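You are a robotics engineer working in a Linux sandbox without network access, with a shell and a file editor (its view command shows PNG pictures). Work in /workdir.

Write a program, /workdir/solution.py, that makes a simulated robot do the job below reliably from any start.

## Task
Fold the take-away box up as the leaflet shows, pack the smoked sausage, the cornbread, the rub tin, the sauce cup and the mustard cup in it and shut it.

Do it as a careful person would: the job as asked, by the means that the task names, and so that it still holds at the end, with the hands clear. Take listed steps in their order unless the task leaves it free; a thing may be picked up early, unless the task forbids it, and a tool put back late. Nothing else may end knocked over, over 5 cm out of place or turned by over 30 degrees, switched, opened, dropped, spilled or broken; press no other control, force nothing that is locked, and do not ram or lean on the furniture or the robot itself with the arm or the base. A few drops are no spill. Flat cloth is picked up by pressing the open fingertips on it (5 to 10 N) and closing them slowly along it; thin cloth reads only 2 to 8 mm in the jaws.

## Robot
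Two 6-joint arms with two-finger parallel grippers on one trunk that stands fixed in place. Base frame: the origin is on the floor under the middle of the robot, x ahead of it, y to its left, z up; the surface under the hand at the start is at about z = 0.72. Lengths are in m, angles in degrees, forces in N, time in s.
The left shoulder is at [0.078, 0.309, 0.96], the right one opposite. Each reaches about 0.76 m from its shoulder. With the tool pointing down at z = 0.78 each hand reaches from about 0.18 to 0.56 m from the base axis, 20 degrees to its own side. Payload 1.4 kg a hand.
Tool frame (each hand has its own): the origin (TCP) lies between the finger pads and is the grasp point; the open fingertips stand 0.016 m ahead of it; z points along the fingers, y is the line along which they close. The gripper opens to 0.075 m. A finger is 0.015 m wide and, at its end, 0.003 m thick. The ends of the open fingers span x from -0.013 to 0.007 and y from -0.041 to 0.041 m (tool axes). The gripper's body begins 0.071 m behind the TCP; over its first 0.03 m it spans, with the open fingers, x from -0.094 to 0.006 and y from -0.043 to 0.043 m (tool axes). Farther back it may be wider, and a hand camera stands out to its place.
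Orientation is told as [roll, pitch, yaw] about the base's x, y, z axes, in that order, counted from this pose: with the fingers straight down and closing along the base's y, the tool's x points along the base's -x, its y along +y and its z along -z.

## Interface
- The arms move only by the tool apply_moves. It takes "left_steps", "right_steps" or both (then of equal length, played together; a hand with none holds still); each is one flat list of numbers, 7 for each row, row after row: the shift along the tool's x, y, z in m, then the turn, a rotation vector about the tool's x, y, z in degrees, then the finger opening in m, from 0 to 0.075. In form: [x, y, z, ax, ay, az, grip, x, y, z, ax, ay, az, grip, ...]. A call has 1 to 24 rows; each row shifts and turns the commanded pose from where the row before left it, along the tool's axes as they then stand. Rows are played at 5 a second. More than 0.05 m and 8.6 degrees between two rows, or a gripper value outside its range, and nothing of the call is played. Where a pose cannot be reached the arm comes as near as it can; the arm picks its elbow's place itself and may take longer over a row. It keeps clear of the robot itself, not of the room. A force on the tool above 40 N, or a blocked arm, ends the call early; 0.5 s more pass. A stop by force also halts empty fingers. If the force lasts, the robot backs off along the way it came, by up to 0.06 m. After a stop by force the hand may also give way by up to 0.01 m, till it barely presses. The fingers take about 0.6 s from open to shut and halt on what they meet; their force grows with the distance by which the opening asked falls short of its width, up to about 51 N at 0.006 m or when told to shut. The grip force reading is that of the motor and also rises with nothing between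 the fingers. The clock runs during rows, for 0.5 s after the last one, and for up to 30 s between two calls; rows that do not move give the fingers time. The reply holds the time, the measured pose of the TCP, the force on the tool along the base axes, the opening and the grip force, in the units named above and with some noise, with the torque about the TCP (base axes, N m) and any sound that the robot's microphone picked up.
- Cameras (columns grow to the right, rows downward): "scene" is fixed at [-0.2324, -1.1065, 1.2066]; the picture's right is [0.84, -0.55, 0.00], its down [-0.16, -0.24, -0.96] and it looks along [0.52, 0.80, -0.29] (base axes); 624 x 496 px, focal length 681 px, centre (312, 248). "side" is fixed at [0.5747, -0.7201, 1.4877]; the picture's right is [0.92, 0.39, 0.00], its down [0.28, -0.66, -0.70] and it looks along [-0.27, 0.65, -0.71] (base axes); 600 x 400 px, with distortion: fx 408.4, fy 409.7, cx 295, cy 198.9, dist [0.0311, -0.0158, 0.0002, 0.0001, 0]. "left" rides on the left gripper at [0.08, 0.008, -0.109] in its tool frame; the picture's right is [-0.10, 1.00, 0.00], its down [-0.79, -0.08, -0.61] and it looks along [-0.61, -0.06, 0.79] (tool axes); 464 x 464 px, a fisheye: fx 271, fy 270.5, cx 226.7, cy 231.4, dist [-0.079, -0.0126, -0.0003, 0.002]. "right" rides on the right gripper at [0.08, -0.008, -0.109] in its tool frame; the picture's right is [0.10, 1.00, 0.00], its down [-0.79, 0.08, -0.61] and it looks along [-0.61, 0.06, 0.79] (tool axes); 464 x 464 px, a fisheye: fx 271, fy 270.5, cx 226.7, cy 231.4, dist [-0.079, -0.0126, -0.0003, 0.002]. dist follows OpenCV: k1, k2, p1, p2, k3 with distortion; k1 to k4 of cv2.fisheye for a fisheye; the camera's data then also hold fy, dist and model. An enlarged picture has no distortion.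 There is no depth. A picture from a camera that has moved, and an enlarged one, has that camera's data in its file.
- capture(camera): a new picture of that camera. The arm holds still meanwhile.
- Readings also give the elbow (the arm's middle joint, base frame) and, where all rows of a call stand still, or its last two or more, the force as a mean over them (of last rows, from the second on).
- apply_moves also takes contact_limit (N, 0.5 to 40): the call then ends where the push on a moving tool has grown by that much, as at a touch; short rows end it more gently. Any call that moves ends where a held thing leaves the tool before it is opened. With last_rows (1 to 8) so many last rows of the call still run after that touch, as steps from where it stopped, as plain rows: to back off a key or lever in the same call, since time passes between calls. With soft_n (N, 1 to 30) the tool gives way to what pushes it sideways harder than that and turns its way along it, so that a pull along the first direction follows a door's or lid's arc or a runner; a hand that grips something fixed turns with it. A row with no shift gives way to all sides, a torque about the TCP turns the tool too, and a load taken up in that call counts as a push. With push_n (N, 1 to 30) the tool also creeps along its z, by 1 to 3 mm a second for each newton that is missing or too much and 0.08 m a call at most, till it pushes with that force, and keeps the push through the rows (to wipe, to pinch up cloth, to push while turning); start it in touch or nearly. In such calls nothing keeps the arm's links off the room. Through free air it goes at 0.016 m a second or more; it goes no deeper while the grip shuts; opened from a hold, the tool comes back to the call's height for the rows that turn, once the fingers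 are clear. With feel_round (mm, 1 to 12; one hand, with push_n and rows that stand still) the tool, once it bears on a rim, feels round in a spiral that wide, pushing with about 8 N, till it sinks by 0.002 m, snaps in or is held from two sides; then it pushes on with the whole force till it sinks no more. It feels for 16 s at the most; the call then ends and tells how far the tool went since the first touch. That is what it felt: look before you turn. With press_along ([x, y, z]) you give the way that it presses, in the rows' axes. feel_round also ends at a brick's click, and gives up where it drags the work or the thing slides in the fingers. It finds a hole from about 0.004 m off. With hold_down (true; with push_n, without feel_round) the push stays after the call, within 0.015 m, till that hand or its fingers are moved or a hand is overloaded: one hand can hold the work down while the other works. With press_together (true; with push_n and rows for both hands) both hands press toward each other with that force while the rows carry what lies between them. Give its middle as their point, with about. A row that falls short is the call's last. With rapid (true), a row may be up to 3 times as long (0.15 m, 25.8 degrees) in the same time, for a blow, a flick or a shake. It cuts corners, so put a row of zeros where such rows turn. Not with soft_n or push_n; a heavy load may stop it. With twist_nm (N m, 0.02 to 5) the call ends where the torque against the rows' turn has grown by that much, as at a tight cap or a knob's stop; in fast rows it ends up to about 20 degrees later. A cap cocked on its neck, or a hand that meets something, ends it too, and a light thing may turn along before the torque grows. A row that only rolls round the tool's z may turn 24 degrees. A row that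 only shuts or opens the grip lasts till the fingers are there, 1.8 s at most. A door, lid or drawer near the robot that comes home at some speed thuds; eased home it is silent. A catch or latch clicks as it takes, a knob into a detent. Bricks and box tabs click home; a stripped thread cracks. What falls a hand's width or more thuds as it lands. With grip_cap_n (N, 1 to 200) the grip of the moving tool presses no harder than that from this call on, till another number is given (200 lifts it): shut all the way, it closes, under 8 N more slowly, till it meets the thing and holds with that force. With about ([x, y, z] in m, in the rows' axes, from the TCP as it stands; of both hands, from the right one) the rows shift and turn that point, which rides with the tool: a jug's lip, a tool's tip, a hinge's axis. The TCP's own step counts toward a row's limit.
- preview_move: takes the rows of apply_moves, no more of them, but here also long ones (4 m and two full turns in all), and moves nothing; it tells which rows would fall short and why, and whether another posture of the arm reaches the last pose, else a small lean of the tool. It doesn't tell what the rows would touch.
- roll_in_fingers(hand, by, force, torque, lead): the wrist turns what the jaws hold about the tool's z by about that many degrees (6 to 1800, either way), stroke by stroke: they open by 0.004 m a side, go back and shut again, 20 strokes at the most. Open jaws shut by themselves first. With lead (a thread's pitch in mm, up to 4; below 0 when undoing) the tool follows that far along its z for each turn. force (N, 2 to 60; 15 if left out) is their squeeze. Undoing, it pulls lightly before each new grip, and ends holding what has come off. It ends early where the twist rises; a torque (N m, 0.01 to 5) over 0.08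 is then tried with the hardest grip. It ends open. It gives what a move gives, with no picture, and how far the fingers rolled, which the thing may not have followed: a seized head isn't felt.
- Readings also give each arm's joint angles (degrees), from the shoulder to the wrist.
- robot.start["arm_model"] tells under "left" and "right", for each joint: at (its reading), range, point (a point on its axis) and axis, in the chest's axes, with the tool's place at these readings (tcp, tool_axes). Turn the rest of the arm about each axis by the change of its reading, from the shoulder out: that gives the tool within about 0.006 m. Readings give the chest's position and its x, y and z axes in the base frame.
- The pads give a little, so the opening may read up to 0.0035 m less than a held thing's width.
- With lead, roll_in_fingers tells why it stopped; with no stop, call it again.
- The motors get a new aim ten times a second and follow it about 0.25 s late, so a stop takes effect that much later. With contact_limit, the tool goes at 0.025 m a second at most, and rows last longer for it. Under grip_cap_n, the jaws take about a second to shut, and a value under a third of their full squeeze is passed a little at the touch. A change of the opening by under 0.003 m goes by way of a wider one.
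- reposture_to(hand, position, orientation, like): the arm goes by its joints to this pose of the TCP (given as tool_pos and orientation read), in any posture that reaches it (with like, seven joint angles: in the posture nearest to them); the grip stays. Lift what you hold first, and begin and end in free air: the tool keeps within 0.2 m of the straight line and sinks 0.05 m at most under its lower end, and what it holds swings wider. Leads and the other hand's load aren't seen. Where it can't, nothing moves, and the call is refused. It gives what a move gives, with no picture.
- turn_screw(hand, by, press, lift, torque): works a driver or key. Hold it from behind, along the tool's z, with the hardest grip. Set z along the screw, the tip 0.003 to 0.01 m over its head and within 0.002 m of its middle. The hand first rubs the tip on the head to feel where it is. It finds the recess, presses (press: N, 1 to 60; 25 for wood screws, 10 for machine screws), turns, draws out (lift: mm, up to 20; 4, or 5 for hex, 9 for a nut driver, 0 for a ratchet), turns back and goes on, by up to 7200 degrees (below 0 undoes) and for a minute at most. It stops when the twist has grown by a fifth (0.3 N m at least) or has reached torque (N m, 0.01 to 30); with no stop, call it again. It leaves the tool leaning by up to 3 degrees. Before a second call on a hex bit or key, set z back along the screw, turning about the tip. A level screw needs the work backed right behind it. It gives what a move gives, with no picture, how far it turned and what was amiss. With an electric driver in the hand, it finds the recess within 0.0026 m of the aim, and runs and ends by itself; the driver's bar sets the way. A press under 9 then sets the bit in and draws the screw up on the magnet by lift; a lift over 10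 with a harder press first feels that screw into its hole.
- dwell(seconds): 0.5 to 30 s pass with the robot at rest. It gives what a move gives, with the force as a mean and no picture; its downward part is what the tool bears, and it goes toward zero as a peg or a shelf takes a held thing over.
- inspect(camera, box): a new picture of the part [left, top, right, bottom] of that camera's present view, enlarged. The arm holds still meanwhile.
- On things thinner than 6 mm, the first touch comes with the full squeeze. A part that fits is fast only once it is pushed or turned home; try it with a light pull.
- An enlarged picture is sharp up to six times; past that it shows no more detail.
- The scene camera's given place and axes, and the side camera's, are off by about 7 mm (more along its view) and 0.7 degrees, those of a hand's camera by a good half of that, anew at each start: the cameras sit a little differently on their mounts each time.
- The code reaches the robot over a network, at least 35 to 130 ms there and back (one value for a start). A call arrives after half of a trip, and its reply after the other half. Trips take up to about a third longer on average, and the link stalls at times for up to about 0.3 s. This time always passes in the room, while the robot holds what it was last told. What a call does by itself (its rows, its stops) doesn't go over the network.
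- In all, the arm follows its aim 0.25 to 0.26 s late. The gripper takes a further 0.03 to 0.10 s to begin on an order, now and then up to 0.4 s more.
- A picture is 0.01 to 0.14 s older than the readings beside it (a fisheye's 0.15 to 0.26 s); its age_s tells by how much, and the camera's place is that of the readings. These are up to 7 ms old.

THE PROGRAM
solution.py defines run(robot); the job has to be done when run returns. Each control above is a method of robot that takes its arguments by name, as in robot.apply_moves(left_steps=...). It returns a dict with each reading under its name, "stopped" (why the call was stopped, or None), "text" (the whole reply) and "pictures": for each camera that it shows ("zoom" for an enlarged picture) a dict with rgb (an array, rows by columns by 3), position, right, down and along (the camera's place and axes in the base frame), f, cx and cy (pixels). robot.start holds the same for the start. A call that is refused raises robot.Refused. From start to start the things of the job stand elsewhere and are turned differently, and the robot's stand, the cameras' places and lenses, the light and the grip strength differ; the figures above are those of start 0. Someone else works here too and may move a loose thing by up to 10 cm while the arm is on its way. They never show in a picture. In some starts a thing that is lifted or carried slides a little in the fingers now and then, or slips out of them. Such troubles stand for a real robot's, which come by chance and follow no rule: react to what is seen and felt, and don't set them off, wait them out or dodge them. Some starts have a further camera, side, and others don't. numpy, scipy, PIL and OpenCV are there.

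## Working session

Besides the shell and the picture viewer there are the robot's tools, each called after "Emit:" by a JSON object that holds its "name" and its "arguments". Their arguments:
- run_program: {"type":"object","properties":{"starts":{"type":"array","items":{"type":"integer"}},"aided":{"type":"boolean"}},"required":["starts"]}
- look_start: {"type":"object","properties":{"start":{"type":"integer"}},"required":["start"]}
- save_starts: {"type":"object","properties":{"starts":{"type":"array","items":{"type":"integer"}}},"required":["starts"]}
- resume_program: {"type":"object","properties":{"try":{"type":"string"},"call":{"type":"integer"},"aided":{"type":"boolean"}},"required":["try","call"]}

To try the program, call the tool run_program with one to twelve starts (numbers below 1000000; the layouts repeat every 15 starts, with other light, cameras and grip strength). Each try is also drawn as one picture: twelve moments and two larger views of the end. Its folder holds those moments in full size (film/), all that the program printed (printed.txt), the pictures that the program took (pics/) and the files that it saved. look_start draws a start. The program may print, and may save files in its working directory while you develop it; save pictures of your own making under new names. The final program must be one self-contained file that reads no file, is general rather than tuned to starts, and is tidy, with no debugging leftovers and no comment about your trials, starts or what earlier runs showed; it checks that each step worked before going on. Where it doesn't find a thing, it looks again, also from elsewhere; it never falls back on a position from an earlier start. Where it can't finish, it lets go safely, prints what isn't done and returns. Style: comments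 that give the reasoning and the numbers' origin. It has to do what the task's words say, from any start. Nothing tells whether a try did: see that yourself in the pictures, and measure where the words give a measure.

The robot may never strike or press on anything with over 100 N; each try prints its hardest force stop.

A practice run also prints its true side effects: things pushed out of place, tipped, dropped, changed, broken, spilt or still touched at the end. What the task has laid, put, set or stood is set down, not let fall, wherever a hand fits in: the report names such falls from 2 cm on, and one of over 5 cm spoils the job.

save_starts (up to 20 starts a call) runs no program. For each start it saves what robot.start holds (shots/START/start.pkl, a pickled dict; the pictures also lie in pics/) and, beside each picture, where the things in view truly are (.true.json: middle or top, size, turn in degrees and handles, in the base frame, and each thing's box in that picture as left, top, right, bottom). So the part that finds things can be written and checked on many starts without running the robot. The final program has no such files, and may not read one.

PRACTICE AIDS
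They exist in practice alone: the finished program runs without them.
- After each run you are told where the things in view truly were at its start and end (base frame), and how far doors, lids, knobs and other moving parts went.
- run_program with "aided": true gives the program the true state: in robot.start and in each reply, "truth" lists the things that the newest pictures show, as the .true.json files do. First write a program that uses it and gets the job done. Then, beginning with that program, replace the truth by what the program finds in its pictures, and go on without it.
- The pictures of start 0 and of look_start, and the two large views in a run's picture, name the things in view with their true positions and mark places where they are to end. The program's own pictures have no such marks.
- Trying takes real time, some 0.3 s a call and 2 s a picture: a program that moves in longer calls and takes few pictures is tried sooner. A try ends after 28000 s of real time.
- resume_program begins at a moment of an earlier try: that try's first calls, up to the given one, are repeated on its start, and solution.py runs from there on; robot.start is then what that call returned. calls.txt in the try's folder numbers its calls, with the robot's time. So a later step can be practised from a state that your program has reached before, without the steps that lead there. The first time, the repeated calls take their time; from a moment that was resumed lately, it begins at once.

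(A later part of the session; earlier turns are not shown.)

View /workdir/tmp/a.png

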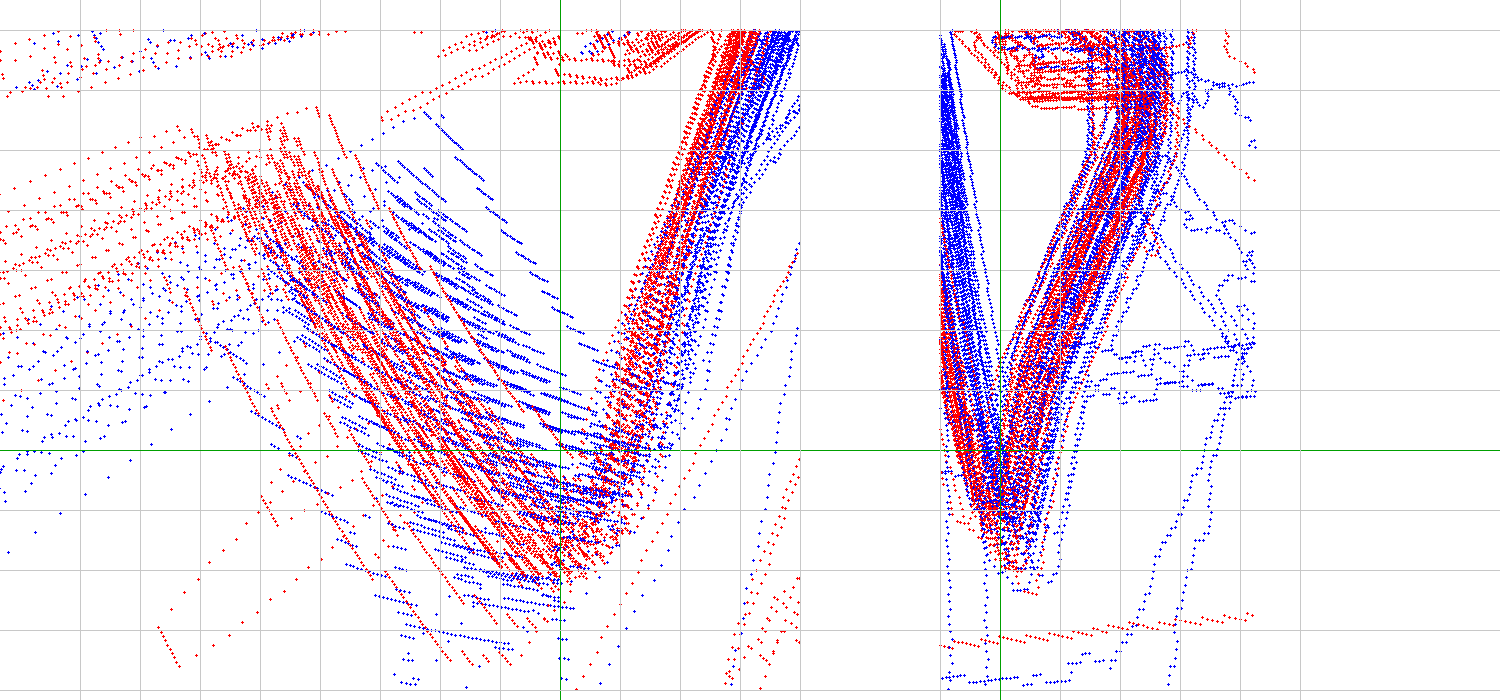

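```bash
cd /workdir; ls; ls src tmp; wc -l src/*.py t12.py
```

```text
e5.py
last.sh
mk.sh
mont.py
off.py
offl.py
old
pics
runs
shots
show_truth.py
solution.py
src
start0
t1.py
t10.py
t11.py
t12.py
t2.py
t3.py
t4.py
t5.py
t6.py
t7.py
t8.py
t9.py
tmp
src:
arm.py
box.py
cam.py
dev.py
job.py
kin.py
plan.py

tmp:
a.png
a.py
cal5.pkl
cal7.pkl
fing.py
fit0.py
fit1.py
fit2.py
fit3.py
guard.pkl
guard.py
kin_t.py
kin_t2.py
mosaic.png
scene.png
side.png
top.py
  154 src/arm.py
   40 src/box.py
   42 src/cam.py
   75 src/dev.py
  331 src/job.py
   92 src/kin.py
  127 src/plan.py
   27 t12.py
  888 total
```

```bash
cd /workdir; cat src/kin.py src/arm.py src/box.py src/cam.py
```

```text
import numpy as np
from scipy.spatial.transform import Rotation as Rot

rad = np.radians
DOWN = np.diag([-1.0, 1.0, -1.0])
LINKS = np.array([0.264, 0.25225, 0.074])
CRANK = 0.24018
WRIST = np.array([0.044, 0.0, 0.1663])
LIMITS = rad([[-148, -88, 2, -88, 2, -118], [173, 118, 175, 88, 178, 118]])


def turn(axis, a):
    """Rotation matrices about the x (0), y (1) or z (2) axis by the angles a."""
    a = np.asarray(a, float)
    R = np.zeros(a.shape + (3, 3))
    j, k = (axis + 1) % 3, (axis + 2) % 3
    R[..., axis, axis] = 1
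    R[..., j, j] = R[..., k, k] = np.cos(a)
    R[..., k, j] = np.sin(a)
    R[..., j, k] = -np.sin(a)
    return R


def RX(deg): return turn(0, rad(deg))
def RY(deg): return turn(1, rad(deg))
def RZ(deg): return turn(2, rad(deg))
def rv(v): return Rot.from_rotvec(v).as_matrix()
def logm(R): return Rot.from_matrix(R).as_rotvec()
def norm(v): return np.linalg.norm(v, axis=-1)
def unit(v): return np.asarray(v, float) / norm(v)[..., None]
def mul(R, v): return (R @ np.asarray(v, float)[..., None])[..., 0]
def apply(T, p): return mul(T[..., :3, :3], p) + T[..., :3, 3]


def pose(p, R=np.eye(3)):
    p = np.asarray(p, float)
    T = np.zeros(np.broadcast_shapes(p.shape[:-1], R.shape[:-2]) + (4, 4))
    T[..., :3, :3], T[..., :3, 3], T[..., 3, 3] = R, p, 1
    return T


def inv(T):
    R = np.swapaxes(T[..., :3, :3], -1, -2)
    return pose(-mul(R, T[..., :3, 3]), R)


def between(A, B, t):
    return pose(A[:3, 3] + np.multiply.outer(t, B[:3, 3] - A[:3, 3]),
                A[:3, :3] @ rv(np.multiply.outer(t, logm(A[:3, :3].T @ B[:3, :3]))))


def frames(q, s):
    """Poses of upper arm, forearm, the two wrist links and the tool; s is 1 for the right arm, -1 for the left."""
    A = turn(2, s * q[..., 0])
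    p = np.array([0.06, -0.3 * s, 0.96]) + 0.02 * A[..., 0]
    out = []
    for a, length in zip((q[..., 1], q[..., 1] + q[..., 2] - CRANK, q[..., 1:4].sum(-1)), LINKS):
        R = A @ turn(1, a)
        out.append(pose(p, R))
        p = p + length * R[..., 2]
    R = R @ turn(0, s * (q[..., 4] - np.pi / 2))
    out.append(pose(p, R))
    R = R @ turn(2, s * q[..., 5])
    return out + [pose(p + R @ WRIST, R)]


def fk(q, s):
    return frames(q, s)[4]


def jacobian(q, s):
    F = frames(q, s)
    axes = np.array([[0, 0, s], F[0][:3, 1], F[1][:3, 1], F[2][:3, 1], s * F[3][:3, 0], s * F[3][:3, 2]])
    points = np.array([[0.06, -0.3 * s, 0]] + [F[i][:3, 3] for i in (0, 1, 2, 3, 3)])
    return np.vstack([np.cross(axes, F[4][:3, 3] - points).T, axes.T])


def ik(T, s):
    """Joint angles (elbow up) for tool poses, and how far the worst joint is from its end (below 0: out of reach)."""
    W = T[..., :3, 3] - T[..., :3, :3] @ WRIST - [0.06, -0.3 * s, 0.96]
    az = np.arctan2(W[..., 1], W[..., 0])
    M = turn(2, -az) @ T[..., :3, :3]
    pitch = np.arctan2(M[..., 0, 2], M[..., 2, 2]) % (2 * np.pi)
    u = np.hypot(W[..., 0], W[..., 1]) - 0.02 - LINKS[2] * np.sin(pitch)
    v = W[..., 2] - LINKS[2] * np.cos(pitch)
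    c = (u * u + v * v - LINKS[0] ** 2 - LINKS[1] ** 2) / (2 * LINKS[0] * LINKS[1])
    bend = np.arccos(np.clip(c, -1, 1))
    q2 = np.arctan2(u, v) - np.arctan2(LINKS[1] * np.sin(bend), LINKS[0] + LINKS[1] * np.cos(bend))
    q = np.stack([s * az, q2, bend + CRANK, pitch - q2 - bend - CRANK,
                  np.pi / 2 - s * np.arcsin(np.clip(M[..., 1, 2], -1, 1)), s * np.arctan2(M[..., 1, 0], M[..., 1, 1])], -1)
    room = np.minimum(q - LIMITS[0], LIMITS[1] - q).min(-1)
    return q, np.minimum(room, np.where(c < 1, bend - 0.25, 0.75 - c))


# ---------------------------------------------------------------- driving the arms

JOINTS = [0, 1, 3, 4, 5, 6]
PLAY = rad([0.42, 1.2, 0.9, 0.85, 0.9, 0.95])
SLACK = rad([0.22, 0.11, 0.0, 0.09, 0.19, 0.2])
BIAS = rad([0.0, -0.2, -0.1, 0.0, 0.0, 0.0])
STIFF = np.array([67, 67, 60, 11, 14, 8.5])
TIP = np.array([0.0, 0.0, 0.016])
OPEN = 0.075
UP = np.array([0.0, 0.0, 1.0])


class Trouble(Exception):
    """A step didn't work out."""


class Arm:
    """Plans in the joints' true angles and queues rows; Rig.run plays them."""

    def __init__(self, start, side):
        self.side, self.s = side, 1 if side == 'right' else -1
        self.off = np.zeros(6)
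        self.qc = rad(start[side + '_joint angles'])[JOINTS]
        self.read(start)
        self.qd, self.dir = self.q.copy(), np.zeros(6)
        self.grip, self.push, self.at = OPEN, np.zeros(3), TIP
        self.rows = []

    def read(self, reply):
        if self.side + '_joint angles' not in reply:
            return
        self.qr = rad(reply[self.side + '_joint angles'])[JOINTS]
        self.qs = self.qr - SLACK * np.clip((self.qc - self.qr) / rad(0.4), -1, 1)
        self.width = reply[self.side + '_gripper_width']
        self.squeeze = reply[self.side + '_gripper_force']
        self.force = np.array(reply[self.side + '_ft_force'])

    @property
    def q(self): return self.qs + self.off

    @property
    def T(self): return fk(self.q, self.s)

    @property
    def aim(self): return fk(self.qd, self.s)

    def bend(self, q, push, at):
        """How far the soft joints must be driven past q to press with that force at the tool's point `at`."""
        if not np.any(push):
            return 0
        return jacobian(q, self.s).T @ np.r_[push, np.cross(fk(q, self.s)[:3, :3] @ at, push)] / STIFF

    def follow(self, path, grip=None, push=None, at=None):
        """Queues joint angles row by row; opening and push glide to their new values on the way."""
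        n = len(path)
        grips = np.linspace(self.grip, self.grip if grip is None else grip, n + 1)[1:]
        pushes = np.linspace(self.push, self.push if push is None else push, n + 1)[1:]
        self.at = self.at if at is None else at
        for q, self.grip, self.push in zip(path, grips, pushes):
            self.dir = np.clip(self.dir + (q - self.qd) / rad(0.15), -1, 1)
            self.qd = q
            self.rows.append((q - self.off + BIAS + (PLAY + SLACK) * self.dir + self.bend(q, self.push, self.at), self.grip))
        return self

    def line(self, T, v=0.15, w=38, n=None, **more):
        A = self.aim
        n = n or int(5 * max(norm(T[:3, 3] - A[:3, 3]) / v, norm(logm(A[:3, :3].T @ T[:3, :3])) / rad(w))) + 1
        path, room = ik(between(A, T, np.arange(1, n + 1) / n), self.s)
        if room.min() < -0.03:
            raise Trouble('the %s arm cannot reach %s' % (self.side, T[:3, 3].round(3)))
        return self.follow(path, **more)

    def shift(self, d, **more):
        return self.line(pose(d) @ self.aim, **more)

    def stay(self, n=1, **more):
        return self.follow([self.qd] * n, **more)

    def swing(self, q, **more):
        F = fk(np.linspace(self.qd, q, 13), self.s)
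        turns = norm(logm(np.swapaxes(F[:-1, :3, :3], 1, 2) @ F[1:, :3, :3]))
        n = int(12 * max(norm(np.diff(F[:, :3, 3], axis=0)).max() / 0.044, turns.max() / rad(7.6))) + 1
        return self.follow(np.linspace(self.qd, q, n + 1)[1:], **more)


class Rig:
    def __init__(self, robot):
        self.robot, self.t = robot, 0.0
        self.arms = self.left, self.right = Arm(robot.start, 'left'), Arm(robot.start, 'right')

    def other(self, arm):
        return self.left if arm is self.right else self.right

    def call(self, name, **arguments):
        reply = getattr(self.robot, name)(**arguments)
        self.t = reply.get('t', self.t)
        for arm in self.arms:
            arm.read(reply)
        return reply

    def sync(self, arm, T):
        """Rows are steps from the last command, so the command is first set to a known pose."""
        q = ik(T, arm.s)[0]
        self.call('reposture_to', hand=arm.side, position=T[:3, 3].tolist(),
                  orientation=Rot.from_matrix(T[:3, :3] @ DOWN).as_euler('xyz', degrees=True).tolist(),
                  like=np.insert(np.degrees(q), 2, 0).tolist())
        arm.qc, arm.qd, arm.dir, arm.push, arm.rows = q, q + arm.off, np.zeros(6), np.zeros(3), []

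    def run(self, **options):
        """Plays the queued rows of both arms together."""
        queues = {arm: arm.rows for arm in self.arms if arm.rows}
        steps = {arm: [] for arm in queues}
        for arm in queues:
            arm.rows = []
        for i in range(max(map(len, queues.values()), default=0)):
            legs = {}
            for arm, rows in queues.items():
                q, grip = rows[min(i, len(rows) - 1)]
                last = steps[arm][-1][1] if steps[arm] else arm.qc
                q = np.clip(q, LIMITS[0] + 0.005, LIMITS[1] - 0.005)
                legs[arm] = fk(last, arm.s), fk(q, arm.s), q, grip
            # A row may go 0.05 m and 8.6 degrees (0.150 rad) at the most.
            k = 1 + int(max(max(norm(A[:3, 3] - B[:3, 3]) / 0.049, norm(logm(A[:3, :3].T @ B[:3, :3])) / 0.148)
                            for A, B, _, _ in legs.values()))
            for arm, (A, B, q, grip) in legs.items():
                P = between(A, B, np.linspace(0, 1, k + 1))
                for j, D in enumerate(inv(P[:-1]) @ P[1:]):
                    row = np.r_[D[:3, 3], np.degrees(logm(D[:3, :3])), np.clip(grip, 0, OPEN)]
                    steps[arm].append((row, q if j == k - 1 else ik(P[j + 1], arm.s)[0]))
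        for i in range(0, max(map(len, steps.values()), default=0), 24):
            for arm, rows in steps.items():
                arm.qc = rows[i:i + 24][-1][1]
            reply = self.call('apply_moves', **options, **{arm.side + '_steps': np.concatenate([r for r, _ in rows[i:i + 24]]).tolist()
                                                           for arm, rows in steps.items()})
            if reply['stopped']:
                log('STOP', reply['stopped'], [(a.side, np.degrees(a.qc - a.qr).round(1), norm(fk(a.qc, a.s)[:3, 3] - fk(a.qr, a.s)[:3, 3])) for a in steps])
                for arm in steps:
                    arm.qc, arm.qd, arm.push = arm.qr, arm.q, np.zeros(3)
            if reply['stopped'] or 'out of reach' in reply['text']:
                raise Trouble('a move fell short: %s' % (reply['stopped'] or [l for l in reply['text'].split('\n') if 'reach' in l][0]))

    def settle(self, *arms, tol=0.0012, tries=2):
        """Nudges each joint that friction has left short of its aim."""
        self.run()
        for _ in range(tries):
            for arm in arms:
                if norm(arm.aim[:3, 3] - arm.T[:3, 3]) > tol:
                    way = np.sign(arm.qd - arm.q) * (np.abs(arm.qd - arm.q) > rad(0.08))
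                    lead = np.maximum((arm.qc + arm.off - arm.q - BIAS) * way, 0.85 * PLAY + SLACK)
                    arm.rows.append((np.where(way, arm.qd - arm.off + BIAS + way * lead, arm.qc), arm.grip))
                    arm.dir = np.where(way, way, arm.dir)
            self.run()


# ---------------------------------------------------------------- the box

# Box frame: origin on the table under the floor's middle, y toward the lid, x across. Panels are given as they
# lie in the flat blank: parent, a point on the crease, the way the panel extends from it, and its outline.
CARD = 0.003
PANELS = {'floor': (None, None, None, [(-.1015, -.089), (.1015, -.089), (.1015, .089), (-.1015, .089)])}
for name, parent, y0, y1, w0, w1 in (('front', 'floor', -.089, -.142, .102, .102), ('top', 'front', -.142, -.149, .0985, .0985),
                                     ('inner', 'top', -.149, -.1997, .0985, .096), ('back', 'floor', .089, .142, .102, .102),
                                     ('lid', 'back', .142, .310, .097, .097), ('flap', 'lid', .310, .356, .095, .082)):
    PANELS[name] = (parent, (0, y0), (0, np.sign(y0)), [(-w0, y0), (w0, y0), (w1, y1), (-w1, y1)])
for x, tag in ((1, '+'), (-1, '-')):
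    PANELS['side' + tag] = ('floor', (.1015 * x, 0), (x, 0), np.multiply([(.1015, -.0857), (.1545, -.0857), (.1545, .0857), (.1015, .0857)], (x, 1)))
    for y, end in ((-1, 'front ear'), (1, 'back ear')):
        PANELS[end + tag] = ('side' + tag, (.129 * x, .0857 * y), (0, y),
                             np.multiply([(.105, .0857), (.153, .0857), (.153, .126), (.141, .1455), (.105, .1455)], (x, y)))
    PANELS['wing' + tag] = ('lid', (.097 * x, .242), (x, 0), np.multiply(
        [(.097, .149), (.108, .152), (.122, .164), (.134, .18), (.142, .198), (.142, .286), (.097, .304)], (x, 1)))


def unfold(angles):
    """For each panel, the transform from its place in the flat blank to its place at these crease angles (degrees)."""
    T = {'floor': np.eye(4)}
    for name, (parent, point, out, _) in PANELS.items():
        if parent:
            p = np.array([*point, CARD / 2])
            R = rv(rad(angles.get(name, 0)) * np.array([out[1], -out[0], 0.0]))
            T[name] = T[parent] @ pose(p - R @ p, R)
    return T


def slabs(B, angles, without=()):
    """The panels as (pose, half size) of cuboids in the base frame."""
    out = []
    for name, T in unfold(angles).items():
        if name not in without:
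            low, high = np.min(PANELS[name][3], 0), np.max(PANELS[name][3], 0)
            out.append((B @ T @ pose([*(low + high) / 2, CARD / 2]), np.array([*(high - low) / 2, CARD / 2])))
    return out
import cv2

class View:
    def __init__(s, pic):
        s.rgb = np.asarray(pic['rgb']); s.h, s.w = s.rgb.shape[:2]
        s.T = pose(pic['position'], Rot.from_matrix(np.array([pic['right'], pic['down'], pic['along']]).T).as_matrix())
        s.f = np.array([pic['f'], pic.get('fy', pic['f'])]); s.c = np.array([pic['cx'], pic['cy']])
        s.model = pic.get('model'); s.k = pic.get('dist')
    def pix(s, X, T=None):
        T = s.T if T is None else T
        d = (np.asarray(X) - T[:3, 3]) @ T[:3, :3]
        if s.model == 'fisheye':
            r = np.hypot(d[..., 0], d[..., 1]) + 1e-12; t = np.arctan2(r, d[..., 2]); u = np.minimum(t, 1.25) ** 2; k = s.k
            m = d[..., :2] * (t * (1 + u * (k[0] + u * (k[1] + u * (k[2] + u * k[3])))) / r)[..., None]
        else:
            m = d[..., :2] / np.maximum(d[..., 2:], 1e-3)
            if s.model == 'radial':
                k = s.k; x, y = m[..., 0], m[..., 1]; u = np.minimum(x * x + y * y, 1.5)
                m = m * (1 + u * (k[0] + u * (k[1] + u * k[4])))[..., None] + np.stack([2 * k[2] * x * y + k[3] * (u + 2 * x * x), k[2] * (u + 2 * y * y) + 2 * k[3] * x * y], -1)
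        return m * s.f + s.c
    def ray(s, uv, T=None):
        T = s.T if T is None else T
        m = (np.asarray(uv, float) - s.c) / s.f
        if s.model == 'fisheye':
            r = np.hypot(m[..., 0], m[..., 1]) + 1e-12; t = r.copy(); k = s.k
            for _ in range(12):
                u = np.minimum(t, 1.25) ** 2; t = r / (1 + u * (k[0] + u * (k[1] + u * (k[2] + u * k[3]))))
            d = np.concatenate([m * (np.sin(t) / r)[..., None], np.cos(t)[..., None]], -1)
        else:
            if s.model == 'radial':
                m0 = m; k = s.k
                for _ in range(8):
                    u = (m * m).sum(-1); m = m0 / (1 + u * (k[0] + u * (k[1] + u * k[4])))[..., None]
            d = np.concatenate([m, np.ones(m.shape[:-1] + (1,))], -1); d /= np.linalg.norm(d, axis=-1, keepdims=True)
        return d @ T[:3, :3].T
    def hit(s, uv, z, T=None):
        T = s.T if T is None else T
        d = s.ray(uv, T)
        return T[:3, 3] + d * ((z - T[2, 3]) / d[..., 2:])
    def sample(s, X, img=None, T=None):
        uv = s.pix(X, T).astype(np.float32)
        return cv2.remap(s.rgb if img is None else img, uv[..., 0], uv[..., 1], cv2.INTER_LINEAR)
```

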